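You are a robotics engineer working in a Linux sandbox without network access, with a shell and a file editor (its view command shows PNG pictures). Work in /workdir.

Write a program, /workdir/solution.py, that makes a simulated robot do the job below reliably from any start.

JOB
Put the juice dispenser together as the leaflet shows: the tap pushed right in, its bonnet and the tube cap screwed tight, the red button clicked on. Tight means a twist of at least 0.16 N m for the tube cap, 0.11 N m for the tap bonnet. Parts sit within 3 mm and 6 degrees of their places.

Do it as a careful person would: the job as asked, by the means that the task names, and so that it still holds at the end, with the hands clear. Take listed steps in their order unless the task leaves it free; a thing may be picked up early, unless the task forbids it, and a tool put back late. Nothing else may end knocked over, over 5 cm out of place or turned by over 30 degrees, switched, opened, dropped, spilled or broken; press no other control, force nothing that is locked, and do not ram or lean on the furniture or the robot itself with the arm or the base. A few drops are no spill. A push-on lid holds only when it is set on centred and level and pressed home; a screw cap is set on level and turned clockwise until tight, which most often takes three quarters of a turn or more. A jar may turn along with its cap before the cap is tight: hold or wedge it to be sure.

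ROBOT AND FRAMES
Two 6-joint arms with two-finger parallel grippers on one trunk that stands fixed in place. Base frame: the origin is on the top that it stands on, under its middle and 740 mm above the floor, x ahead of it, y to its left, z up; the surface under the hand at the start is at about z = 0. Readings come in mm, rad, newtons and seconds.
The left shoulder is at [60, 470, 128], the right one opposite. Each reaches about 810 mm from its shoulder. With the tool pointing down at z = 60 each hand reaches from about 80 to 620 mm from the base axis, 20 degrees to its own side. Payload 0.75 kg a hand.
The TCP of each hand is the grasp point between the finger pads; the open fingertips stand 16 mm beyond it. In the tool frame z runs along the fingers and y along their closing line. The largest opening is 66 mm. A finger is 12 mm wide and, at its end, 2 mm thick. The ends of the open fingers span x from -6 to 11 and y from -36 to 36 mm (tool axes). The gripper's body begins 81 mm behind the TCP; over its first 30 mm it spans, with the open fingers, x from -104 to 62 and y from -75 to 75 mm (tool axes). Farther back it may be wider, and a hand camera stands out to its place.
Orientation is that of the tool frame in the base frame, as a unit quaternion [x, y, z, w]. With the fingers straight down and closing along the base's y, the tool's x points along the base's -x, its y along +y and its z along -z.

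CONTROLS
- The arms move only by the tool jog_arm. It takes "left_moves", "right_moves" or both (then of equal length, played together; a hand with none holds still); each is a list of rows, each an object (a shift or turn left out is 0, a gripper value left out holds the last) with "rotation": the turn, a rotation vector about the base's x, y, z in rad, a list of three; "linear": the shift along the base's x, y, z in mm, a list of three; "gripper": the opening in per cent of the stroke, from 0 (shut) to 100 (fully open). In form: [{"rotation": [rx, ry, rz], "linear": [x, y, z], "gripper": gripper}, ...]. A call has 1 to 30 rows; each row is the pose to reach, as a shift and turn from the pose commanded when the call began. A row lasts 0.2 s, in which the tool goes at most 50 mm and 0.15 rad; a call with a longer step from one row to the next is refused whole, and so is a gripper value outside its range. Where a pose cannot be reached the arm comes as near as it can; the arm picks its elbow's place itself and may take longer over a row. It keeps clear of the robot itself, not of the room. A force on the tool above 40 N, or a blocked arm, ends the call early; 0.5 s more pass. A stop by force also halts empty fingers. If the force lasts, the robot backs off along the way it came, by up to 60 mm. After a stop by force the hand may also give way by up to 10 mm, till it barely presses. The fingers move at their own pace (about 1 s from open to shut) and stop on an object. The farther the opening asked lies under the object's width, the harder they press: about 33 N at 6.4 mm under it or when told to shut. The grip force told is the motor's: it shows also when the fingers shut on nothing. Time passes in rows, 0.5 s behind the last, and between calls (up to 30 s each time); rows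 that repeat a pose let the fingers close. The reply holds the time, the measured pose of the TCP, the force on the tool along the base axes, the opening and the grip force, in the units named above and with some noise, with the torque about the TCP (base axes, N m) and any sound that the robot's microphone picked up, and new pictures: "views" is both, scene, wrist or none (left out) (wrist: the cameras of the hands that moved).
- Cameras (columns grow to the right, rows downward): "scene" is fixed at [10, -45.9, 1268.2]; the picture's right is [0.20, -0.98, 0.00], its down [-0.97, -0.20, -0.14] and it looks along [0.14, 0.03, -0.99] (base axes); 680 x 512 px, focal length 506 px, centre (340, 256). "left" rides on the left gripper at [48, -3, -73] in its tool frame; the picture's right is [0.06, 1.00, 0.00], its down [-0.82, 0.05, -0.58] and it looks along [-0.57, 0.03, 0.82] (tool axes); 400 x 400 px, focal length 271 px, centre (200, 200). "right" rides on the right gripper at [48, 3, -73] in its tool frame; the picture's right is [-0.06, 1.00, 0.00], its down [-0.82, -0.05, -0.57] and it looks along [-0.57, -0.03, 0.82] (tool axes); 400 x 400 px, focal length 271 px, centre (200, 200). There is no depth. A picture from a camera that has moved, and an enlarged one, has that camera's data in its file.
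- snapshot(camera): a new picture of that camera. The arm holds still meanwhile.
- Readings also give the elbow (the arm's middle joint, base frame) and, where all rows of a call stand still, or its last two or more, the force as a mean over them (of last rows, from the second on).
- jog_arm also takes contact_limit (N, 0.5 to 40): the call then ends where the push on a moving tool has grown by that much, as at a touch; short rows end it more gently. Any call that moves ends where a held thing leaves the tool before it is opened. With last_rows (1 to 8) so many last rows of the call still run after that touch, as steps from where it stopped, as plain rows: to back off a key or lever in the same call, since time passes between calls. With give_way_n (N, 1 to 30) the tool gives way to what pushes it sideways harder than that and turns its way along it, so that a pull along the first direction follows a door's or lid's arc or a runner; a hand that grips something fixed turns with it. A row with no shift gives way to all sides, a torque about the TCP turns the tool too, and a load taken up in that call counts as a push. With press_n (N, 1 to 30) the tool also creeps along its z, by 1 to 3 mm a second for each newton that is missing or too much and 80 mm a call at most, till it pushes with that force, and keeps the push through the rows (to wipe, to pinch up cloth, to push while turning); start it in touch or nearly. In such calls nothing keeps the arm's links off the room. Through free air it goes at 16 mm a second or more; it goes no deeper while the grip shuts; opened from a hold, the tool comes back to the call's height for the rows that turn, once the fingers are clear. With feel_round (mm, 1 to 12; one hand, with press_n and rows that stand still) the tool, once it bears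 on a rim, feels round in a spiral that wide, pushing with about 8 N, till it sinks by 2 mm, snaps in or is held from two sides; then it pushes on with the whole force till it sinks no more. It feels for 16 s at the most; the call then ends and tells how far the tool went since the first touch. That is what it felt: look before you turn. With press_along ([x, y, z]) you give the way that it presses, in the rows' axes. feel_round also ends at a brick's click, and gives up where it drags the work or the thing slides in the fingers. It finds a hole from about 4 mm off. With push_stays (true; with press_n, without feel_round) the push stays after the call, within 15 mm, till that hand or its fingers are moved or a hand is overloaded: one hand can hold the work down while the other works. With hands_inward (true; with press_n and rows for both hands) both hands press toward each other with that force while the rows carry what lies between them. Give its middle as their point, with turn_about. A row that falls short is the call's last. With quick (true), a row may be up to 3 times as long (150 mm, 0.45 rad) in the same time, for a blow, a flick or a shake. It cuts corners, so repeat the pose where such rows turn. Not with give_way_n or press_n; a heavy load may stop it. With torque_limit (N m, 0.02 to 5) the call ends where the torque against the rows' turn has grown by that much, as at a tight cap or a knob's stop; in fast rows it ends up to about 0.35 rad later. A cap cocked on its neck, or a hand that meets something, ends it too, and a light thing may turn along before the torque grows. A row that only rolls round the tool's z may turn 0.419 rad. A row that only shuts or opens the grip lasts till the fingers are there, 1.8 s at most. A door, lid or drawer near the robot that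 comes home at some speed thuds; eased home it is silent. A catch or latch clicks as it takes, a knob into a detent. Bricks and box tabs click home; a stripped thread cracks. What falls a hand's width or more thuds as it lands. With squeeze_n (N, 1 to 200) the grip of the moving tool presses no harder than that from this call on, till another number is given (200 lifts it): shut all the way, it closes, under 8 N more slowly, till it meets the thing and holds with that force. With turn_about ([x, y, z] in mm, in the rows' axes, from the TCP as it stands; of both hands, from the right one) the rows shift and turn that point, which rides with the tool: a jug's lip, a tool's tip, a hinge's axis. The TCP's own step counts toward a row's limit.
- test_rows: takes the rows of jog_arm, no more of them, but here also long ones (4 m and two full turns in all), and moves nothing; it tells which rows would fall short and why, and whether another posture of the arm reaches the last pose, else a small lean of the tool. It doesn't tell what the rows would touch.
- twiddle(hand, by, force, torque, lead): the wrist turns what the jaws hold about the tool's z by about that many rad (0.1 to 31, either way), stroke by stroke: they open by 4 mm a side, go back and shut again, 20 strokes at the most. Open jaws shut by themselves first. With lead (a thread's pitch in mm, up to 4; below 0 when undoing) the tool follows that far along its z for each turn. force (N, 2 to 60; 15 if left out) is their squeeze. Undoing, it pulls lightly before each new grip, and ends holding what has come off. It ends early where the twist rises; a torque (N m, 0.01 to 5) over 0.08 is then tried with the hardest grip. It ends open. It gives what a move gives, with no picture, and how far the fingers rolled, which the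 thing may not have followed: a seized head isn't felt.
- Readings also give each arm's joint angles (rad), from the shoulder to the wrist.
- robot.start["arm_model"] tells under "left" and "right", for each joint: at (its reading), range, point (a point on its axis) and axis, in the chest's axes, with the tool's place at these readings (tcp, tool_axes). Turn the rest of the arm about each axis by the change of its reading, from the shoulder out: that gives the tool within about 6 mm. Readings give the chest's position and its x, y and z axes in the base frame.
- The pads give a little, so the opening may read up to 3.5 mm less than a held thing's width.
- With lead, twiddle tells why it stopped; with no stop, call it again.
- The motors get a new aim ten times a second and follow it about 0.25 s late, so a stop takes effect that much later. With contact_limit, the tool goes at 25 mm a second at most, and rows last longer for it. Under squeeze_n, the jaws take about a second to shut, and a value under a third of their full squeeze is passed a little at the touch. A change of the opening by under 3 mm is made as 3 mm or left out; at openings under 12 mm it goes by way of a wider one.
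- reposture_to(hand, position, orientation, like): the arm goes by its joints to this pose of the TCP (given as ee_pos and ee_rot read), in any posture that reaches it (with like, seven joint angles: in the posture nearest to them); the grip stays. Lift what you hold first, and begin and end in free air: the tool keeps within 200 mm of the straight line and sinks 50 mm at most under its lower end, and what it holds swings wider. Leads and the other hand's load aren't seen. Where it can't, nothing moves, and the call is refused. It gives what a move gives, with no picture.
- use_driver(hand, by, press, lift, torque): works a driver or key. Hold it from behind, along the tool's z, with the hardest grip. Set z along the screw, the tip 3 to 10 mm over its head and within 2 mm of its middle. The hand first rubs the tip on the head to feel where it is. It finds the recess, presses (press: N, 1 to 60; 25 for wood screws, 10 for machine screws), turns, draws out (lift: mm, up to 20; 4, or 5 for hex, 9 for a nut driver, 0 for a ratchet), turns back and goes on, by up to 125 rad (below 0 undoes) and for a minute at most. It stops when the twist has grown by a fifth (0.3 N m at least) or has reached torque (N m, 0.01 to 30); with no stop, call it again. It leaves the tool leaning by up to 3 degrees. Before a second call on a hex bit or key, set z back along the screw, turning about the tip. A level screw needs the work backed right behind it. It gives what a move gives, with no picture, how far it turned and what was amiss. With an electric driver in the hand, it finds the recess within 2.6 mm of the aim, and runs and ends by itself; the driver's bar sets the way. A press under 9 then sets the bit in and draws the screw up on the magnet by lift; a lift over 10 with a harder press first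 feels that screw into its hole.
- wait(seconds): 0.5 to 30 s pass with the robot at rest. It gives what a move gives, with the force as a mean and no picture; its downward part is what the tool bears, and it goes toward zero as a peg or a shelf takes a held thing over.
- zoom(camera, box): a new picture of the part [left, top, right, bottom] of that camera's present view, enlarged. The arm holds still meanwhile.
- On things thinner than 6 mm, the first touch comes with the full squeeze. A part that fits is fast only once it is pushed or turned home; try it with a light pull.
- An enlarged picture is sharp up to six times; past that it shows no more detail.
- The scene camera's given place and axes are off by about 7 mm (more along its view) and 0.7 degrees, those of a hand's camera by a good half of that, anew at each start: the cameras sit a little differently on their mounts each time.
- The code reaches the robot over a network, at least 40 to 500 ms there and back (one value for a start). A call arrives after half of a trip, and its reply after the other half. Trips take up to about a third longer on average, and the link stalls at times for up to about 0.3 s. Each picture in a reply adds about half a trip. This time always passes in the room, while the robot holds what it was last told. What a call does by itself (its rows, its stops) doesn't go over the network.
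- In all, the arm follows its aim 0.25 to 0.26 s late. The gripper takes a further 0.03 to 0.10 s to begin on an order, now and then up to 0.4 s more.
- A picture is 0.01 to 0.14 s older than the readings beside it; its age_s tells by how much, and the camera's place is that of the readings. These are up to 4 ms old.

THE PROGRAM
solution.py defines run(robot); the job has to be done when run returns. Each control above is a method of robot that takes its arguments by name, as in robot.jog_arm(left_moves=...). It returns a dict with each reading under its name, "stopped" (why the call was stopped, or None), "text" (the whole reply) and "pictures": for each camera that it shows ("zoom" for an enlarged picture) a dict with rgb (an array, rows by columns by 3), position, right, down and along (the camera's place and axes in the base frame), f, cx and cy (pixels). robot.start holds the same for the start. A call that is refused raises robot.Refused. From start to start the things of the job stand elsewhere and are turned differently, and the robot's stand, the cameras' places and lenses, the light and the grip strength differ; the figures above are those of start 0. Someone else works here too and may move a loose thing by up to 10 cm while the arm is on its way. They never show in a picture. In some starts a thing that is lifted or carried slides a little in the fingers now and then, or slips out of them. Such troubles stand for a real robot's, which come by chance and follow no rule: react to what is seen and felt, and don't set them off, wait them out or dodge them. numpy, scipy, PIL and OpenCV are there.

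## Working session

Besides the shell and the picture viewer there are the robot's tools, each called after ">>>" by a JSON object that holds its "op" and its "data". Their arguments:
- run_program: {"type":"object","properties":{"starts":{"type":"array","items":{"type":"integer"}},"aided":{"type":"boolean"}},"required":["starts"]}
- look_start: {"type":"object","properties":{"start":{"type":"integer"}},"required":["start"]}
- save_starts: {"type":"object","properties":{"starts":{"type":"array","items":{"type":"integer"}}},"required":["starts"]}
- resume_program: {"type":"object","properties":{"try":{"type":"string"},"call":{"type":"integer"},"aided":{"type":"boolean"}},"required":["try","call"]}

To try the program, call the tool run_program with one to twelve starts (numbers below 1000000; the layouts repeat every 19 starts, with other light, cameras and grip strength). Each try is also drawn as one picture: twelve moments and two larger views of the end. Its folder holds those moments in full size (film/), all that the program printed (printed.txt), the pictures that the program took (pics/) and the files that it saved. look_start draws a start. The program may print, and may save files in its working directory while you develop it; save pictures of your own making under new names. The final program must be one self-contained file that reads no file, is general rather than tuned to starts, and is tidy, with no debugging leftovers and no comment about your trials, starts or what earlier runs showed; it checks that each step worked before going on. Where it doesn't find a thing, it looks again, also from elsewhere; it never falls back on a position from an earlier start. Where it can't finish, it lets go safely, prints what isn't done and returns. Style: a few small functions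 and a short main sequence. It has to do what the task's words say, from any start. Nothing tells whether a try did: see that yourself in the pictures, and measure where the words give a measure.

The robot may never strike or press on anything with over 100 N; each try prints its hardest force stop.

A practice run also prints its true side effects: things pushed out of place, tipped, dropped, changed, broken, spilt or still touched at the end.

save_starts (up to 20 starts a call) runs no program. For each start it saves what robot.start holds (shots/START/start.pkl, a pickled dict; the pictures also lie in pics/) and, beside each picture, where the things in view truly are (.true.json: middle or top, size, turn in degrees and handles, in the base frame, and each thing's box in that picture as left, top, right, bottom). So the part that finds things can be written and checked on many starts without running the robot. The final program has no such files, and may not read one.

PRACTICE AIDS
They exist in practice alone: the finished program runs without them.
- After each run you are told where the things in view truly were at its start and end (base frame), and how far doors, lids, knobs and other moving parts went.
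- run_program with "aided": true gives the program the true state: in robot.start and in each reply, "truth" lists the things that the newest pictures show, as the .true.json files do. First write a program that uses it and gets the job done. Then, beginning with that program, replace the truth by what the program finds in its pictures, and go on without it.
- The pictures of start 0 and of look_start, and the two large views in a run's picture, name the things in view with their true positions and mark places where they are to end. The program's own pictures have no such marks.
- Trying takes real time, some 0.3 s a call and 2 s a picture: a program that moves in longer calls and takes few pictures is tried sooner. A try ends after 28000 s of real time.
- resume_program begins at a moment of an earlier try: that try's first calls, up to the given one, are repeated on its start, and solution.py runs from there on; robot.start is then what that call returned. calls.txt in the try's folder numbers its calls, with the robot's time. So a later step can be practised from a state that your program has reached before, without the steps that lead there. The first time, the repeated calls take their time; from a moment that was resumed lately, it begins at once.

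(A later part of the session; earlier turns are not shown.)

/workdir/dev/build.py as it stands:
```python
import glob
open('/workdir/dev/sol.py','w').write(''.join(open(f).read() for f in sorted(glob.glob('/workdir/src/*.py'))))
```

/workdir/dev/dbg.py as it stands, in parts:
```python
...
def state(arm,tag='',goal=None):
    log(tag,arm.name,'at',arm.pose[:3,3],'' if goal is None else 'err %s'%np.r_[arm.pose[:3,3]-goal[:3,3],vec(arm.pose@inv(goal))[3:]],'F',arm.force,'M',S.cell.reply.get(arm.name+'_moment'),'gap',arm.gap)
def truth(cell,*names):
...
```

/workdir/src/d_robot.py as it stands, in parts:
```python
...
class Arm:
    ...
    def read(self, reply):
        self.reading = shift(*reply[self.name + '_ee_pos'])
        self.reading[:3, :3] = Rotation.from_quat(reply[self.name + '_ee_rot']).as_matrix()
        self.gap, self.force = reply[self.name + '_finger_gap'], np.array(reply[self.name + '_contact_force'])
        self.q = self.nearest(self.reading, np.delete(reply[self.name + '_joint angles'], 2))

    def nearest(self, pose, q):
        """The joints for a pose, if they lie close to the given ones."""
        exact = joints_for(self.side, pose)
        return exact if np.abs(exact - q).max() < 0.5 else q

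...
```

>>> {"op": "resume_program", "data": {"try": "runs/043_start16", "call": 400, "aided": true}}

```text
start 16: the program crashed; ended at 657 s after 7 calls; force stops 0; side effects: jd bonnet is still touched; jd tank is still touched; picture: runs/044_start16/film.png
truly, at the start (base frame, mm): dispenser stand middle [215.0, -18.0, 74.0], turned -103.0 degrees; drip pan middle [481.0, 12.0, 8.0], turned -77.0 degrees; drip grid middle [195.0, 154.0, 11.0], turned 150.0 degrees; cooling block middle [174.0, 347.0, 11.0], turned -171.0 degrees; juice tank middle [375.0, 314.0, 60.0], turned -27.0 degrees; tap body middle [367.0, -488.0, 12.0], turned 29.0 degrees; valve plunger middle [135.0, -342.0, 35.0], turned -112.0 degrees; ice tube middle [467.0, -103.0, 60.0], turned -118.0 degrees; tank lid middle [360.0, -320.0, 24.0], turned -101.0 degrees; tap bonnet middle [168.0, -184.0, 8.0], turned 80.0 degrees; tap button middle [185.0, -425.0, 8.0], turned -87.0 degrees; tube cap middle [336.0, -194.0, 8.0], turned -1.0 degrees; tap holder middle [167.0, -317.0, 14.0], turned -112.0 degrees; leaflet middle [565.0, -388.0, 133.0], turned -90.0 degrees
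truly, at the end (base frame, mm): dispenser stand middle [215.0, -19.0, 74.0], turned -103.0 degrees; drip pan middle [141.0, 0.0, 14.0], turned -103.0 degrees; drip grid middle [141.0, -1.0, 21.0], turned 77.0 degrees; cooling block middle [259.0, -29.0, 123.0], turned -103.0 degrees; juice tank middle [248.0, -27.0, 195.0], turned -102.0 degrees; tap body middle [161.0, -9.0, 151.0], turned -102.0 degrees; valve plunger middle [139.0, -5.0, 173.0], turned 171.0 degrees; ice tube middle [467.0, -103.0, 60.0], turned -118.0 degrees; tank lid middle [360.0, -320.0, 24.0], turned -101.0 degrees; tap bonnet middle [139.0, -4.0, 180.0], turned -27.0 degrees; tube cap middle [336.0, -194.0, 8.0], turned -1.0 degrees; tap holder middle [167.0, -316.0, 14.0], turned -112.0 degrees
Traceback (most recent call last):
  File "solution.py", line 14, in run
    if abs(c.reply['right_moment'][2])>.3: checkpoint(c,'tight'); return
           ~~~~~~~^^^^^^^^^^^^^^^^
KeyError: 'right_moment'
```

```bash
cd /workdir; cat runs/044_start16/log.txt | sed 's/\.0,/,/g; s/\.0 / /g; s/\.0\]/]/g' | cut -c1-220
```

```text
lower right at [141.2  -6.2 190.8]  F [0.4 7.9 9.6] M [-0.36, 0.01, -0.02] gap 31.0
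lower right at [141.2  -6.2 190.6]  F [ 0.4  7.6 10.3] M [-0.39, 0.02, -0.02] gap 31.0
lower right at [141.2  -6.2 190.4]  F [ 2.2  7.3 12.3] M [-0.42, 0.03, -0.02] gap 31.0
bonnet [139, -4, 180] yaw 1 tilt 1 | tap [161, -8, 150] yaw -102 tilt 1
0 0 [140.9  -6.1 190.6] yaw -176.2 lag -0.4 F [0.2 1.3 3.7] M [0.08, 0.12, 0.04] 
0 1 [140.9  -6.7 190.5] yaw 169.4 lag -0.3 F [ 0.1 -5.1  0.8] M [0.11, 0.07, 0.02] bonnet [139, -4, 180] yaw -27 tilt 1 | tap [161, -9, 151] yaw -102 tilt 1
```

```bash
cd /workdir; python3 - <<'E'
p='/workdir/src/d_robot.py'; s=open(p).read()
s=s.replace("        self.q = self.nearest(self.reading","        self.moment = np.array(reply[self.name + '_moment'])\n        self.q = self.nearest(self.reading")
open(p,'w').write(s)
p='/workdir/dev/dbg.py'; s=open(p).read()
s=s.replace("S.cell.reply.get(arm.name+'_moment')","arm.moment.tolist()")
open(p,'w').write(s)
E
cd dev; python3 build.py; cd ..; sed -i "s/c.reply\['right_moment'\]\[2\]/R.moment[2]/; s/c.reply\['right_moment'\]/R.moment.tolist()/" solution.py
```

```text
(no output)
```

>>> {"op": "resume_program", "data": {"try": "runs/043_start16", "call": 400, "aided": true}}

```text
start 16: the program ran to its end; ended at 776 s after 90 calls; force stops 0; side effects: jd tank is still touched; picture: runs/045_start16/film.png
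truly, at the start (base frame, mm): dispenser stand middle [215.0, -18.0, 74.0], turned -103.0 degrees; drip pan middle [481.0, 12.0, 8.0], turned -77.0 degrees; drip grid middle [195.0, 154.0, 11.0], turned 150.0 degrees; cooling block middle [174.0, 347.0, 11.0], turned -171.0 degrees; juice tank middle [375.0, 314.0, 60.0], turned -27.0 degrees; tap body middle [367.0, -488.0, 12.0], turned 29.0 degrees; valve plunger middle [135.0, -342.0, 35.0], turned -112.0 degrees; ice tube middle [467.0, -103.0, 60.0], turned -118.0 degrees; tank lid middle [360.0, -320.0, 24.0], turned -101.0 degrees; tap bonnet middle [168.0, -184.0, 8.0], turned 80.0 degrees; tap button middle [185.0, -425.0, 8.0], turned -87.0 degrees; tube cap middle [336.0, -194.0, 8.0], turned -1.0 degrees; tap holder middle [167.0, -317.0, 14.0], turned -112.0 degrees; leaflet middle [565.0, -388.0, 133.0], turned -90.0 degrees
truly, at the end (base frame, mm): dispenser stand middle [215.0, -19.0, 74.0], turned -103.0 degrees; drip pan middle [141.0, -1.0, 14.0], turned -103.0 degrees; drip grid middle [141.0, -1.0, 21.0], turned 77.0 degrees; cooling block middle [259.0, -30.0, 123.0], turned -102.0 degrees; juice tank middle [248.0, -24.0, 196.0], turned -107.0 degrees; tap body middle [163.0, 2.0, 151.0], turned -107.0 degrees; valve plunger middle [142.0, 9.0, 173.0], turned 164.0 degrees; ice tube middle [467.0, -103.0, 60.0], turned -118.0 degrees; tank lid middle [360.0, -320.0, 24.0], turned -101.0 degrees; tap bonnet middle [141.0, 9.0, 179.0], turned 130.0 degrees; tap button middle [185.0, -425.0, 8.0], turned -87.0 degrees; tube cap middle [336.0, -194.0, 8.0], turned -1.0 degrees; tap holder middle [167.0, -316.0, 14.0], turned -112.0 degrees
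checkpoint tight 490
```

```bash
cd /workdir; cat runs/045_start16/log.txt | sed 's/\.0,/,/g; s/\.0 / /g; s/\.0\]/]/g' | cut -c1-220 | tail -n +5
```

```text
0 0 [140.9  -6.  190.6] yaw -176.1 lag -0.5 F [-0.8  0.3  2.8] M [0.07, 0.1, 0.06] 
0 1 [140.7  -6.6 190.4] yaw 169.3 lag -0.2 F [-0.6 -5.   1.5] M [0.15, 0.12, 0.03] bonnet [139, -4, 180] yaw -27 tilt 1 | tap [161, -9, 151] yaw -102 tilt 1
0 2 [140.6  -6.4 190.4] yaw 155.2 lag -0.5 F [-1.1 -5.4 -0.1] M [0.1, 0.18, 0.05] 
0 3 [140.7  -6.3 190.3] yaw 140.8 lag -0.4 F [-0.9 -4.5  1.5] M [-0.01, 0.24, 0.02] bonnet [139, -5, 180] yaw -55 tilt 1 | tap [161, -9, 151] yaw -102 tilt 1
open right at [140.7  -8.1 191.9]  F [ 0.5 -2.8 -1.7] M [0.14, -0.02, 0.01] gap 39.0
bonnet [139, -5, 180] yaw -55 tilt 1 | tap [161, -10, 150] yaw -101 tilt 1
regrip right at [140.6  -8.3 191.1]  F [1.6 3.5 1.4] M [0.13, 0.02, -0.04] gap 31.2
lower right at [140.6  -8.5 191.1]  F [ 2.  11.   3.8] M [-0.15, 0.1, 0] gap 31.2
1 0 [140.5  -8.5 191.2] yaw -175.8 lag -0.4 F [1.1 5.6 1.1] M [-0.02, 0.1, 0.02] 
1 1 [140.2  -9.4 191.4] yaw 169.8 lag -0.3 F [ 0.1  1.1 -0.2] M [0.22, 0.06, 0.04] bonnet [139, -7, 181] yaw -83 tilt 2 | tap [161, -10, 151] yaw -101 tilt 2
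1 2 [139.4 -11.8 193.5] yaw 155.9 lag -0.8 F [-0.4 -6.6 -7.3] M [-0.13, 0.28, 0.11] 
1 3 [139.3 -11.6 193.4] yaw 141.4 lag -0.7 F [-0.8 -3.7 -5.3] M [-0.22, 0.4, 0.09] bonnet [138, -9, 182] yaw -111 tilt 3 | tap [160, -12, 153] yaw -100 tilt 3
open right at [139.1 -12.7 195.3]  F [-1.3 -3.1 -2.1] M [0.17, -0.04, 0.01] gap 39.1
bonnet [138, -8, 179] yaw -111 tilt 1 | tap [160, -12, 150] yaw -100 tilt 1
regrip right at [139.8 -12.2 191.8]  F [2.1 9.9 2. ] M [-0.13, -0.07, 0.03] gap 31.9
lower right at [139.9 -12.3 191.7]  F [ 1.6 10.2  5.9] M [-0.56, -0.06, -0.04] gap 31.9
2 0 [139.3 -12.6 192. ] yaw -174.5 lag -0.7 F [0.3 4.2 0.3] M [-0.14, 0.05, 0.05] 
2 1 [138.5 -14.  192.7] yaw 171.3 lag -0.8 F [-0.2  0.6 -0.4] M [-0.2, 0.12, 0.07] bonnet [137, -11, 182] yaw -138 tilt 3 | tap [159, -13, 152] yaw -100 tilt 3
2 2 [137.9 -14.7 194. ] yaw 156.9 lag -0.8 F [ 0.8  1.7 -0.6] M [-0.59, 0.3, 0.08] 
2 3 [137.7 -14.4 193.9] yaw 142.7 lag -1 F [ 0.4 -3.5 -4.7] M [-0.26, 0.47, 0.14] bonnet [137, -12, 183] yaw -166 tilt 3 | tap [159, -14, 153] yaw -99 tilt 3
open right at [137.9 -15.5 194.6]  F [-0.2 -4.3 -2.3] M [0.15, 0, 0.04] gap 39.3
bonnet [137, -10, 179] yaw -166 tilt 1 | tap [159, -14, 150] yaw -99 tilt 1
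regrip right at [137.6 -15.7 191.3]  F [0.1 7.3 0.3] M [-0.1, 0.02, -0.01] gap 31.6
lower right at [137.6 -15.8 191.2]  F [ 1.1 10.4  4.6] M [-0.69, -0.06, -0.01] gap 31.6
3 0 [136.8 -16.  191.6] yaw -173.4 lag -0.6 F [0.  2.2 0.1] M [0.03, 0.03, 0.01] 
3 1 [135.6 -17.5 193.8] yaw 172.7 lag -1.1 F [-1.  -2.8 -3.6] M [-0.26, 0.13, 0.1] bonnet [137, -14, 183] yaw 163 tilt 3 | tap [159, -16, 153] yaw -98 tilt 3
3 2 [135.2 -16.9 194.5] yaw 158.6 lag -1.5 F [-0.8 -2.  -5.3] M [-0.22, 0.26, 0.12] 
3 3 [135.  -16.7 195.2] yaw 144.2 lag -1.5 F [-1.9 -1.  -2.8] M [-0.09, 0.31, 0.12] bonnet [137, -15, 183] yaw 135 tilt 3 | tap [159, -17, 154] yaw -98 tilt 3
open right at [135.  -17.5 195.6]  F [-0.6 -2.5 -0.8] M [0.06, 0, -0.02] gap 38.9
bonnet [137, -13, 179] yaw 134 tilt 1 | tap [160, -16, 150] yaw -98 tilt 1
regrip right at [135.9 -18.6 193.1]  F [0.8 7.3 3. ] M [-0.21, 0.05, -0.02] gap 31.8
lower right at [136.  -18.6 193.1]  F [0.2 4.8 6.2] M [-0.58, -0.1, -0.03] gap 31.8
4 0 [134.6 -18.4 193. ] yaw -172.5 lag -0.4 F [0.5 2.6 0.5] M [0.01, -0.01, 0.04] 
4 1 [133.7 -19.3 194.6] yaw 173.7 lag -1 F [-0.1 -0.4 -3.1] M [-0.18, 0.06, 0.11] bonnet [137, -15, 181] yaw 108 tilt 3 | tap [159, -17, 152] yaw -98 tilt 3
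4 2 [133.  -18.2 194.6] yaw 159.5 lag -1.2 F [-0.7 -1.6 -2.6] M [-0.18, 0.15, 0.14] 
4 3 [132.9 -17.4 195.3] yaw 145 lag -1.1 F [-0.6 -1.2 -3.6] M [-0.07, 0.26, 0.1] bonnet [137, -16, 182] yaw 80 tilt 3 | tap [159, -17, 153] yaw -97 tilt 3
open right at [132.7 -17.9 197.9]  F [-0.8 -7.1 -2.9] M [0.16, -0.02, 0.01] gap 38.9
bonnet [137, -13, 179] yaw 80 tilt 1 | tap [159, -16, 150] yaw -98 tilt 1
regrip right at [122.8 -16.9 193.1]  F [-2.5  5.   2.6] M [-0.05, 0.09, 0] gap 0.0
lower right at [122.8 -16.9 193.1]  F [-2.9  6.5  4.9] M [-0.16, 0.02, 0.05] gap 0.0
5 0 [122.1 -16.3 192.9] yaw -170.4 lag -1.5 F [-2.   2.9  2.9] M [0.17, 0.06, 0] 
5 1 [125.  -20.4 194.7] yaw 174.6 lag -0.9 F [-3.8 -7.5 -2.4] M [0.16, 0.08, 0.04] bonnet [140, -3, 180] yaw 135 tilt 3 | tap [161, -8, 151] yaw -102 tilt 3
5 2 [124.9 -20.1 194.8] yaw 160.5 lag -1.1 F [-3.1 -7.8 -1.9] M [0.18, 0.09, 0.07] 
5 3 [128.3 -20.4 195. ] yaw 145.8 lag -0.9 F [-1.5 -7.4 -3. ] M [0.18, 0.08, 0.04] bonnet [140, -1, 180] yaw 146 tilt 3 | tap [161, -7, 151] yaw -102 tilt 3
open right at [122.6 -21.5 196.6]  F [-2.5 -2.6  0. ] M [0.06, -0.02, 0.06] gap 38.2
bonnet [143, 14, 182] yaw 138 tilt 6 | tap [163, 4, 154] yaw -109 tilt 6
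regrip right at [123.  -21.1 191.9]  F [2.4 7.1 2.1] M [-0.04, 0.08, 0] gap 0.0
lower right at [123.2 -20.5 190.7]  F [1.7 6.9 0.6] M [-0.15, 0.04, 0.01] gap 0.0
6 0 [124.8 -20.8 190.5] yaw -170.5 lag -0.1 F [1.7 4.1 1.2] M [0.18, 0.05, 0] 
6 1 [123.6 -24.3 195. ] yaw 174.8 lag 0 F [-0.7 -4.5 -1.8] M [0.11, 0.01, 0.03] bonnet [141, 9, 180] yaw 133 tilt 2 | tap [163, 1, 152] yaw -107 tilt 2
6 2 [123.1 -23.5 195.6] yaw 160.7 lag -0.2 F [ 0.3 -7.1 -2.4] M [0.17, 0, 0.08] 
6 3 [123.2 -23.8 195.5] yaw 146 lag 0 F [ 0.8 -7.2 -3.7] M [0.15, 0.06, 0.07] bonnet [141, 8, 180] yaw 133 tilt 2 | tap [163, 1, 152] yaw -107 tilt 2
open right at [122.4 -24.8 196.3]  F [-0.9 -2.2 -1.1] M [0.08, 0, 0.05] gap 38.7
bonnet [142, 11, 181] yaw 130 tilt 3 | tap [163, 3, 152] yaw -108 tilt 3
regrip right at [122.9 -24.8 190.7]  F [ 1.9  7.  -0.2] M [-0.05, 0.04, 0] gap 0.0
lower right at [122.8 -24.8 189.4]  F [1.  6.4 1.7] M [-0.16, 0.07, -0.01] gap 0.0
CHECKPOINT tight call 490
```

```bash
cd /workdir; ls; wc -l src/* dev/*.py; cat src/a_geometry.py src/b_parts.py
```

```text
dev
pics
runs
shots
solution.py
src
start0
tool_a.py
tool_layouts.py
   255 src/a_geometry.py
    38 src/b_parts.py
   236 src/c_vision.py
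   306 src/d_robot.py
   121 src/e_handling.py
     2 dev/build.py
    91 dev/dbg.py
    15 dev/dims.py
    58 dev/ex.py
    12 dev/fits.py
    21 dev/kin.py
    92 dev/lib0.py
    32 dev/meas.py
    18 dev/plot.py
    25 dev/self1.py
    12 dev/self2.py
    15 dev/sheet.py
    11 dev/showlog.py
   956 dev/sol.py
    16 dev/t1.py
    18 dev/t2.py
    21 dev/t3.py
    33 dev/t4.py
    34 dev/t5.py
    61 dev/t6.py
    22 dev/t7.py
   164 dev/vis0.py
  2685 total
"""Assemble the juice dispenser in the order of its leaflet.

Lengths are in mm and angles in rad. Poses are 4x4 matrices in the base frame.
Things are located by fitting edge models to pictures; the same fits calibrate
the arms and the cameras while the job goes on.
"""
import cv2
import numpy as np
from scipy.sparse.csgraph import dijkstra
from scipy.spatial.transform import Rotation

PI = np.pi
X, Y, Z = range(3)


class Trouble(Exception):
    """A step did not work."""


# ---------------------------------------------------------------- poses

def shift(x=0.0, y=0.0, z=0.0):
    pose = np.eye(4)
    pose[:3, 3] = x, y, z
    return pose


def turn(axis, angle):
    """Rotation about a coordinate axis; an array of angles gives an array of poses."""
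    i, j = (axis + 1) % 3, (axis + 2) % 3
    pose = np.tile(np.eye(4), np.shape(angle) + (1, 1))
    pose[..., i, i] = pose[..., j, j] = np.cos(angle)
    pose[..., j, i] = np.sin(angle)
    pose[..., i, j] = -np.sin(angle)
    return pose


inv = np.linalg.inv
norm = np.linalg.norm


def apply(pose, points):
    return points @ np.swapaxes(pose[..., :3, :3], -1, -2) + (pose[..., None, :3, 3] if pose.ndim > 2 else pose[:3, 3])


def to_vector(pose):
    """Shift and rotation vector of a pose."""
    return np.r_[pose[:3, 3], Rotation.from_matrix(pose[:3, :3]).as_rotvec()]


def to_pose(vector):
    pose = shift(*vector[:3])
    pose[:3, :3] = Rotation.from_rotvec(vector[3:]).as_matrix()
    return pose


def nudged(pose, motion):
    """The pose shifted along the base's axes and turned about them at its own origin."""
    return shift(*pose[:3, 3]) @ to_pose(motion) @ shift(*-pose[:3, 3]) @ pose


def adjoint(pose):
    """Carries a small motion from the frame of the pose to its parent frame."""
    rotation = pose[:3, :3]
    return np.block([[rotation, np.cross(pose[:3, 3], rotation.T).T], [np.zeros((3, 3)), rotation]])


def apart(a, b):
    """Distance and angle between two poses."""
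    offset = to_vector(inv(a) @ b)
    return norm(offset[:3]), norm(offset[3:])


def between(a, b, length, angle):
    """Poses on the straight way from a to b, ending with b, no farther apart than given."""
    motion = to_vector(inv(a) @ b)
    count = int(max(norm(motion[:3]) / length, norm(motion[3:]) / angle)) + 1
    return [a @ to_pose(motion * (k + 1) / count) for k in range(count)]


def heading(pose):
    return np.arctan2(pose[1, 0], pose[0, 0])


def circle(count):
    return np.arange(count) * 2 * PI / count


# ---------------------------------------------------------------- arm kinematics

SHOULDER = {1: np.array([60, 470, 128.0]), -1: np.array([60, -470, 128.0])}
UPPER_ARM, FOREARM, HAND = (59.55, 0, 300), 300, 199.7
AXES = (Z, Y, Y, Z, Y, Z)
LOWEST = np.array([-2.9, -1.7, 0.45, -2.9, 0.2, -2.95])
HIGHEST = np.array([2.9, 1.17, 2.9, 2.9, 2.1, 2.95])


def chain(side, q):
    """Frames of the six joints and of the tool; side is 1 for the left arm, -1 for the right."""
    links = (0, 0, 0), UPPER_ARM, (0, 0, FOREARM), (0, 0, 0), (0, 0, 0), (0, 0, HAND)
    pose, frames = shift(*SHOULDER[side]), []
    for j, axis in enumerate(AXES):
        frames.append(pose @ turn(axis, q[..., j] * (-side if axis == Z else 1)))
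        pose = frames[-1] @ shift(*links[j])
    return frames + [pose]


def joints_for(side, pose):
    """Inverse kinematics, not a number where the pose is out of reach."""
    wrist = pose[..., :3, 3] - HAND * pose[..., :3, 2] - SHOULDER[side]
    x, y, z = np.moveaxis(wrist, -1, 0)
    upper, bend = norm(UPPER_ARM), np.arctan2(UPPER_ARM[0], UPPER_ARM[2])
    with np.errstate(invalid='ignore'):
        elbow = np.arccos((x * x + y * y + z * z - upper ** 2 - FOREARM ** 2) / (2 * upper * FOREARM))
    waist = np.arctan2(y, x)
    lean = np.arctan2(np.hypot(x, y), z) - np.arctan2(FOREARM * np.sin(elbow), upper + FOREARM * np.cos(elbow))
    rest = turn(Y, -lean - elbow) @ turn(Z, -waist) @ pose
    return np.stack([-side * waist, lean - bend, elbow + bend,
                     -side * np.arctan2(rest[..., 1, 2], rest[..., 0, 2]),
                     np.arccos(np.clip(rest[..., 2, 2], -1, 1)),
                     -side * np.arctan2(rest[..., 2, 1], -rest[..., 2, 0])], -1)


def slack(q):
    """How far the joints stay from their limits; negative where they cannot be used."""
    return np.nan_to_num(np.minimum(q - LOWEST, HIGHEST - q), nan=-1.0).min(-1)


# ---------------------------------------------------------------- shapes

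class Box:
    """A solid block standing on its centre point; drawn tells which of its edges show."""

    def __init__(self, size, place=np.eye(4), drawn='all'):
        self.half = np.array(size, float) / 2
        self.place, self.drawn, self.solid, self.opaque = place @ shift(z=self.half[Z]), drawn, True, True

    def edges(self, eye, step):
        points, ways = [], []
        for axis in range(3):
            count = max(1, round(2 * self.half[axis] / step))
            for u, v in (-1, -1), (-1, 1), (1, -1), (1, 1):
                edge = np.zeros((count, 3))
                edge[:, axis] = ((np.arange(count) + 0.5) / count * 2 - 1) * 0.95
                edge[:, (axis + 1) % 3], edge[:, (axis + 2) % 3] = u, v
                if self.drawn == 'all' or edge[0, Z] > -1:
                    points.append(edge * self.half)
                    ways.append(np.tile(np.eye(3)[axis], (count, 1)))
        return np.vstack(points), np.vstack(ways)

    def hides(self, eye, rays, grow):
        with np.errstate(all='ignore'):
            a, b = (-self.half - grow - eye) / rays, (self.half + grow - eye) / rays
        return np.maximum(np.minimum(a, b).max(1), 0) < np.minimum(np.maximum(a, b).min(1), 1)

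    def distance(self, points):
        beyond = np.abs(points) - self.half
        return norm(np.maximum(beyond, 0), axis=-1) + np.minimum(beyond.max(-1), 0)


class Tube:
    """A cylinder along z from bottom to top, hollow if it has a bore."""

    def __init__(self, radius, bottom, top, bore=0, place=np.eye(4), drawn='all', opaque=True):
        self.radius, self.bottom, self.top, self.bore = radius, bottom, top, bore
        self.place, self.drawn, self.solid, self.opaque = place, drawn, True, opaque

    def edges(self, eye, step):
        points, ways = [], []
        for radius in filter(None, (self.radius, self.bore)):
            a = circle(max(12, int(2 * PI * radius / step)))
            for z in {'all': (self.bottom, self.top), 'top': (self.top,), 'sides': ()}[self.drawn]:
                points.append(np.c_[radius * np.cos(a), radius * np.sin(a), 0 * a + z])
                ways.append(np.c_[-np.sin(a), np.cos(a), 0 * a])
        count = max(1, int((self.top - self.bottom) / step))
        z = self.bottom + (np.arange(count) + 0.5) / count * (self.top - self.bottom)
        for sign in -1, 1:
            a = np.arctan2(eye[Y], eye[X]) + sign * np.arccos(self.radius / max(norm(eye[:2]), self.radius))
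            points.append(np.c_[0 * z + self.radius * np.cos(a), 0 * z + self.radius * np.sin(a), z])
            ways.append(np.tile([0, 0, 1.0], (count, 1)))
            if norm(eye[:2]) < self.radius + 2:
                points[-1], ways[-1] = points[-1][:0], ways[-1][:0]
        return np.vstack(points), np.vstack(ways)

    def hides(self, eye, rays, grow):
        def within(radius):
            a, b = (rays[:, :2] ** 2).sum(1) + 1e-12, rays[:, :2] @ eye[:2]
            root = np.sqrt(np.maximum(b * b - a * (eye[:2] @ eye[:2] - radius ** 2), 0))
            return (-b - root) / a, (-b + root) / a
        with np.errstate(all='ignore'):
            u, v = (self.bottom - grow - eye[Z]) / rays[:, Z], (self.top + grow - eye[Z]) / rays[:, Z]
        enter, leave = within(self.radius + grow)
        enter = np.maximum(np.maximum(enter, np.minimum(u, v)), 0)
        leave = np.minimum(np.minimum(leave, np.maximum(u, v)), 1)
        first, last = within(max(self.bore - grow, 0))
        return (enter < leave) & ((enter < first) | (leave > last))

    def distance(self, points):
        r, z = norm(points[..., :2], axis=-1), points[..., Z]
        sideways = np.maximum(r - self.radius, self.bore - r) if self.bore else r - self.radius
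        along = np.maximum(z - self.top, self.bottom - z)
        return np.hypot(np.maximum(sideways, 0), np.maximum(along, 0)) + np.minimum(np.maximum(sideways, along), 0)


class Line:
    """Visible edges through the given corners, without a body; dark says that their left side is the darker."""

    def __init__(self, corners, dark=False):
        self.corners, self.dark = np.array(corners, float), dark
        self.place, self.drawn, self.solid, self.opaque = np.eye(4), 'all', False, False

    def edges(self, eye, step):
        points, ways = [], []
        for a, b in zip(self.corners, self.corners[1:]):
            count = max(1, round(norm(b - a) / step))
            points.append(a + (np.arange(count)[:, None] + 0.5) / count * (b - a))
            ways.append(np.tile((b - a) / norm(b - a), (count, 1)))
        return np.vstack(points), np.vstack(ways)


def rectangle(width, depth, z, x=0.0, y=0.0, dark=False):
    return Line([(x + u * width / 2, y + v * depth / 2, z) for u, v in ((-1, -1), (1, -1), (1, 1), (-1, 1), (-1, -1))], dark)


def ring(radius, z, dark=False):
    return Line([(radius * np.cos(a), radius * np.sin(a), z) for a in np.linspace(0, 2 * PI, 13 + int(2 * radius))], dark)


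def hidden(model, eye, points, grow=-0.15):
    """Which points the model hides from the eye, all in the model's frame."""
    result = np.zeros(len(points), bool)
    for shape in model:
        if shape.opaque:
            into = inv(shape.place)
            origin = apply(into, eye)
            result |= shape.hides(origin, apply(into, points) - origin, grow)
    return result


def outline(model, eye, step):
    """Points on the edges that the eye sees, the directions of these edges, and which have a dark side."""
    points, ways, dark = [], [], []
    for shape in model:
        if shape.drawn:
            p, w = shape.edges(apply(inv(shape.place), eye), step)
            points.append(apply(shape.place, p))
            ways.append(w @ shape.place[:3, :3].T)
            dark += [getattr(shape, 'dark', False)] * len(p)
    points, ways = np.vstack(points), np.vstack(ways)
    seen = ~hidden(model, eye, points)
    return points[seen], ways[seen], np.array(dark)[seen]


def distance(model, pose, points):
    return np.min([s.distance(apply(inv(pose @ s.place), points)) for s in model if s.solid], axis=0)


# ---------------------------------------------------------------- the parts
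# A part's origin is the middle of its foot. The stand's lies under its column and
# the tap's where its two axes cross. The front of stand, tank and tap is their -y.

ALONG_Y = turn(X, -PI / 2)
HEXAGON = [np.array([np.cos(a), 0, np.sin(a)]) for a in np.arange(7) * PI / 3 + PI / 6]
SPIGOT_HEIGHT, TAP_OUT = 22.0, 121.5
MODELS = {
    'stand': [Box((148, 236, 10), shift(y=-44.3), 'top'), Tube(71, 10, 112), Tube(71, 112, 147, 67, drawn='top'),
              ring(66.9, 112.1), rectangle(93, 57, 10, y=-TAP_OUT)]
    + [Box((21.2, 16.2, 23), shift(x, y, 112)) for x in (-28.9, 28.9) for y in (-37.4, 37.4)]
    + [Box((10.8, 43, 23), shift(x, 0, 112)) for x in (-54.1, 54.1)],
    'pan': [Box((90, 56, 3), drawn=None), rectangle(90, 56, 15.5), rectangle(85, 51, 15.5)]
    + [Box((90, 2.5, 15), shift(y=y), None) for y in (-26.7, 26.7)]
    + [Box((2.5, 56, 15), shift(x=x), None) for x in (-43.7, 43.7)],
    'grid': [Box((80, 46, 21), drawn='top')] + [rectangle(4.2, 35, 21, x, dark=True) for x in range(-32, 33, 8)],
    'block': [Box((95, 56, 21), drawn='top')],
    'tank': [Tube(65, 0, 120, 62, drawn='top', opaque=False), Tube(65, 0, 3, opaque=False),
             Tube(25.3, 3, 21, 21.1, drawn='top', opaque=False),
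             Tube(12.9, -87.3, -63, place=shift(z=SPIGOT_HEIGHT) @ ALONG_Y),
             Line([9.9 * c + (0, -87.4, SPIGOT_HEIGHT) for c in HEXAGON], dark=True)],
    'tap': [Tube(12, -16, 22.5), ring(8.3, 23), Tube(5.8, -32, -16), Tube(9.5, 8, 29, place=ALONG_Y), Tube(12.3, 29, 34, place=ALONG_Y),
            Tube(8, 34, 55, place=ALONG_Y, drawn=None), Line([9.3 * c + (0, 54.5, 0) for c in HEXAGON])]
    + [Line([9.3 * c + (0, y, 0) for y in (35, 54)]) for c in HEXAGON[:6]],
    'plunger': [Tube(6.1, 0, 24), Tube(3.5, 24, 49.4), ring(2.8, 50.2)],
    'bonnet': [Tube(16.2, 0, 15.3), ring(4.3, 16)],
    'button': [Tube(11, 0, 13), Tube(8, 13, 16, drawn='top')],
    'tube': [Tube(20, 0, 120, 18.3)],
    'cap': [Tube(24.15, 0, 15.8)],
    'lid': [Tube(67, 7.8, 10), Tube(45, 0, 18, drawn=None), Tube(20, 18, 28, drawn=None, opaque=False), Tube(12.7, 32.5, 46.2)],
    'holder': [Box((110, 80, 22), drawn='top'), Tube(6.6, 21, 22.05, place=shift(-30, -21), drawn='top'),
               Box((20, 8, 7), shift(-28, 27, 22), None)],
    'leaflet': [Box((420, 193, 100)), Box((420, 130, 180), shift(y=31)), Box((420, 70, 265), shift(y=61))],
    'pole': [Tube(50, 0, 60), Tube(25, 0, 1300)],
}
CLARITY = {'tank': 0.45}
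```

```bash
cd /workdir; cat src/c_vision.py
```

```text
# ---------------------------------------------------------------- pictures

class View:
    """A picture with its camera data. Hand pictures know the arm's joints and mask its fingers."""

    def __init__(self, picture, arm=None):
        self.rgb, self.f = picture['rgb'], picture['f']
        self.centre = np.array([picture['cx'], picture['cy']]) - 0.5
        self.size = np.array(self.rgb.shape[1::-1])
        self.image = cv2.GaussianBlur(16 * np.sqrt(self.rgb.astype(np.float32) + 8), (0, 0), 0.7)
        u, _, v = np.linalg.svd(np.c_[picture['right'], picture['down'], picture['along']])
        self.mount = shift(*picture['position'])
        self.mount[:3, :3] = u @ v
        self.arm, self.blockers, self.maps = arm, [], None
        self.mask = np.zeros(self.rgb.shape[:2], np.uint8)
        if arm:
            self.q, self.mount = arm.q, inv(arm.reading) @ self.mount

    def pixels(self, points):
        return self.centre + self.f * points[..., :2] / np.maximum(points[..., 2:], 1)

    def rays(self, pixels):
        return np.concatenate([(pixels - self.centre) / self.f, np.ones_like(pixels[..., :1])], -1)

    def cover(self, points):
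        """Masks the convex body with these corners, given in the camera's frame."""
        corners = np.clip(self.pixels(points), -1e4, 1e4).astype(np.int32)
        cv2.fillConvexPoly(self.mask, cv2.convexHull(corners), 1)

    def shows(self, points):
        """Which points, in the camera's frame, are in the picture and behind nothing known."""
        uv = self.pixels(points)
        ok = (points[:, Z] > 10) & (uv > 2).all(1) & (uv < self.size - 3).all(1)
        ok[ok] = self.mask[uv[ok, 1].astype(int), uv[ok, 0].astype(int)] == 0
        for model, pose in self.blockers:
            into = inv(pose)
            ok[ok] = ~hidden(model, into[:3, 3], apply(into, points[ok]), 0.3)
        return ok

    def project(self, model, pose, spacing=4):
        """A model's edge points that show: in its own frame, in the camera's and in the picture, with their normals."""
        own, ways, dark = outline(model, inv(pose)[:3, 3], spacing * max(norm(pose[:3, 3]), 60) / self.f)
        points = apply(pose, own)
        uv, ok = self.pixels(points), self.shows(points)
        along = self.pixels(points + 0.1 * ways @ pose[:3, :3].T) - uv
        normals = along[:, ::-1] * (-1, 1) / (norm(along, axis=1, keepdims=True) + 1e-12)
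        return own[ok], points[ok], uv[ok], normals[ok], dark[ok]

    def sample(self, uv):
        uv = uv.astype(np.float32)
        return cv2.remap(self.image, uv[..., 0], uv[..., 1], cv2.INTER_LINEAR, borderMode=cv2.BORDER_REPLICATE)

    def nearest_edges(self, uv, normals, dark, reach):
        """For each point the offset to the likeliest edge along its normal, and a weight."""
        steps = np.arange(-reach - 1, reach + 1.01, 0.5)
        across = uv[:, None] + steps[:, None] * normals[:, None]
        along = normals[:, None, ::-1] * (1, -1)
        profile = np.mean([self.sample(across + k * along) for k in (-1.5, 0, 1.5)], axis=0)
        rise = profile[:, 2:] - profile[:, :-2]
        slope = norm(rise, axis=2) * ~(dark[:, None] & (rise.sum(2) < 0))
        before, here, after = slope[:, :-2], slope[:, 1:-1], slope[:, 2:]
        merit = ((here >= before) & (here > after)) * here / (here + 12) * np.exp(-1.4 * (steps[2:-2] / reach) ** 2)
        best = np.arange(len(uv)), merit.argmax(1)
        a, b, c = before[best], here[best], after[best]
        offset = steps[2:-2][best[1]] + 0.5 * np.clip(0.5 * (a - c) / np.minimum(a - 2 * b + c, -1e-6), -0.5, 0.5)
        return offset, (merit[best] > 0) * b * b / (b * b + 36)


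def edge_maps(image, blur):
    """How clearly each pixel lies on an edge whose normal has one of eight directions."""
    gx, gy = cv2.Sobel(image, cv2.CV_32F, 1, 0) / 8, cv2.Sobel(image, cv2.CV_32F, 0, 1) / 8
    xx, xy, yy = (gx * gx).sum(2), (gx * gy).sum(2), (gy * gy).sum(2)
    maps = []
    for a in circle(16)[:8]:
        energy = np.float32(np.cos(a) ** 2 * xx + np.sin(2 * a) * xy + np.sin(a) ** 2 * yy)
        clear = (energy / (xx + yy + 1e-3)) ** 4 * energy / (energy + 50)
        maps.append(cv2.GaussianBlur(cv2.dilate(clear, np.ones((3, 3))), (0, 0), blur))
    return maps


def direction_bins(normals):
    return np.round(np.arctan2(normals[:, 1], normals[:, 0]) * 8 / PI).astype(int) % 8


def peaks(scores, count, spacing):
    scores = scores.copy()
    for _ in range(count):
        v, u = np.unravel_index(scores.argmax(), scores.shape)
        yield u, v, scores[v, u]
        scores[max(0, v - spacing):v + spacing + 1, max(0, u - spacing):u + spacing + 1] = -np.inf


def likely_shifts(view, model, pose, radius):
    """The picture shifts within the radius at which the model's outline matches best."""
    _, _, uv, normals, _ = view.project(model, pose, 6)
    if view.maps is None:
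        view.maps = [np.where(view.mask, 0.15, m) for m in edge_maps(view.image, 1.5)]
    maps = [np.pad(m, radius, constant_values=0.15) for m in view.maps]
    scores = np.zeros((2 * radius + 1, 2 * radius + 1))
    for (u, v), k in zip(np.round(uv).astype(int), direction_bins(normals)):
        scores += maps[k][v:v + 2 * radius + 1, u:u + 2 * radius + 1]
    return [np.array([u, v]) - radius for u, v, _ in peaks(scores, 3, 4)]


SIZE_ERROR = 0.2


class Fit:
    """A model's pose in the camera's frame, refined on the picture's edges from an uncertain guess."""

    def __init__(self, view, model, guess, covariance, reach, jump=None):
        self.pose, self.score, self.count, self.settled = guess, 0.0, 0, False
        prior = inv(covariance)
        for radius in [r for r in (12, 9, 7, 5, 4, 3) if r <= reach] + [2.5, 2, 1.5]:
            own, points, uv, normals, dark = view.project(model, self.pose)
            if len(uv) < 10:
                return
            slope = np.c_[normals, -(normals * points[:, :2]).sum(1) / points[:, Z]] * view.f / points[:, Z:]
            slope = slope @ self.pose[:3, :3]
            jacobian = np.c_[slope, np.cross(own, slope)]
            if jump is None:
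                offset, weight = view.nearest_edges(uv, normals, dark, radius)
            else:
                offset, weight, jump = normals @ jump, np.full(len(uv), 0.03), None
            misfit = offset * (weight[0] != 0.03)
            depth = np.r_[own.mean(0) - inv(self.pose)[:3, 3], 0, 0, 0] * SIZE_ERROR / norm(own.std(0))
            for _ in range(4):
                weighted = jacobian.T * (weight / (1 + (misfit / (0.4 * radius)) ** 2) ** 2)
                damped = np.linalg.solve(np.eye(6) + weighted @ jacobian @ np.outer(depth, depth), weighted)
                information, pull = damped @ jacobian, damped @ offset
                step = np.linalg.solve(information + prior, pull - prior @ to_vector(inv(guess) @ self.pose))
                misfit = offset - jacobian @ step
            self.pose = self.pose @ to_pose(step)
        self.information, self.pull = information, pull - information @ step
        self.count, self.score = len(uv), float(np.mean(weight * np.exp(-misfit ** 2)))
        error = to_vector(inv(guess) @ self.pose)
        self.surprise = float(np.sqrt(error @ prior @ error))


def best_fit(view, model, guess, covariance):
    """Fits the model, searching as widely as the covariance of the guess calls for."""
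    spread = guess[:3, :3] @ covariance[:3, :3] @ guess[:3, :3].T
    radius = int(3 * np.sqrt(spread[X, X] + spread[Y, Y]) * view.f / max(guess[Z, 3], 50))
    fits = [Fit(view, model, guess, covariance, radius)]
    if radius > 5:
        fits += [Fit(view, model, guess, covariance, radius / 3 + 3, jump)
                 for jump in likely_shifts(view, model, guess, min(radius, 90))]
    return max(fits, key=lambda fit: fit.score and fit.score - 0.002 * fit.surprise ** 2)


# ---------------------------------------------------------------- calibration

def spread(sideways, up, tilt, yaw):
    """Covariance of a pose in its own frame."""
    return np.diag(np.square([sideways, sideways, up, tilt, tilt, yaw]))


class Survey:
    """Least squares over all sightings for joint offsets, camera mounts and resting things.

    The unknowns are six joint offsets and six mount errors for each arm, six errors
    of the scene camera, and six more for each place at which a thing has rested.
    """
    ARM = [0.02, 0.02, 0.02, 0.06, 0.05, 0.01] + [4] * 3 + [0.007] * 3
    SIGMA = np.array(2 * ARM + [7, 7, 12] + [0.012] * 3)
    CAMERA_NOISE, MODEL_NOISE = spread(0.5, 0.5, 0.002, 0.002), spread(0.2, 0.5, 0.004, 0.003)

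    def __init__(self):
        self.errors, self.covariance = np.zeros(30), np.diag(self.SIGMA ** 2)
        self.places, self.priors, self.sightings = [], [], []

    def offsets(self, side):
        return self.errors[6 - 6 * side:][:6]

    def mount(self, view):
        return view.mount @ to_pose(self.errors[12 - 6 * view.arm.side if view.arm else 24:][:6])

    def camera(self, view):
        """The camera's pose, and how it moves with the thirty calibration errors."""
        jacobian = np.zeros((6, 30))
        if not view.arm:
            jacobian[:, 24:] = np.eye(6)
            return self.mount(view), jacobian
        side, first = view.arm.side, 6 - 6 * view.arm.side
        frames = chain(side, view.q + self.offsets(side))
        pose = frames[-1] @ self.mount(view)
        for j, axis in enumerate(AXES):
            jacobian[:, first + j] = adjoint(inv(pose) @ frames[j])[:, 3 + axis] * (-side if axis == Z else 1)
        jacobian[:, first + 6:first + 12] = np.eye(6)
        return pose, jacobian

    def add_place(self, pose, covariance):
        self.places.append(pose)
        self.priors.append((pose, inv(covariance)))
        self.covariance = np.pad(self.covariance, (0, 6))
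        self.covariance[-6:, -6:] = covariance
        return len(self.places) - 1

    def linearise(self, view, place):
        """A place as the camera should see it, its unknowns, its Jacobian and the noise left over."""
        camera, jacobian = self.camera(view)
        pose = inv(camera) @ self.places[place]
        carry = adjoint(inv(pose))
        unknowns = np.r_[0:30, 30 + 6 * place:36 + 6 * place]
        noise = carry @ self.CAMERA_NOISE @ carry.T + self.MODEL_NOISE
        return pose, unknowns, np.c_[-carry @ jacobian, np.eye(6)], noise

    def predict(self, view, place):
        pose, unknowns, jacobian, noise = self.linearise(view, place)
        return pose, jacobian @ self.covariance[np.ix_(unknowns, unknowns)] @ jacobian.T + noise

    def add(self, view, place, fit):
        self.sightings.append((view, place, fit))

    def solve(self):
        for _ in range(2):
            size = len(self.covariance)
            normal, pull = np.zeros((size, size)), np.zeros(size)
            normal[:30, :30], pull[:30] = np.diag(self.SIGMA ** -2), -self.errors / self.SIGMA ** 2
            for k, (pose, weight) in enumerate(self.priors):
                own = slice(30 + 6 * k, 36 + 6 * k)
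                normal[own, own], pull[own] = weight, -weight @ to_vector(inv(pose) @ self.places[k])
            for view, place, fit in self.sightings:
                pose, unknowns, jacobian, noise = self.linearise(view, place)
                damp = inv(np.eye(6) + fit.information @ noise)
                weight, error = damp @ fit.information, to_vector(inv(pose) @ fit.pose)
                trust = 1 / (1 + error @ weight @ error / 15) if fit.settled else 1
                normal[np.ix_(unknowns, unknowns)] += trust * jacobian.T @ weight @ jacobian
                pull[unknowns] += trust * jacobian.T @ (weight @ error + damp @ fit.pull)
                fit.settled = True
            self.covariance = inv(normal)
            step = self.covariance @ pull
            self.errors += step[:30]
            self.places = [pose @ to_pose(d) for pose, d in zip(self.places, step[30:].reshape(-1, 6))]
```

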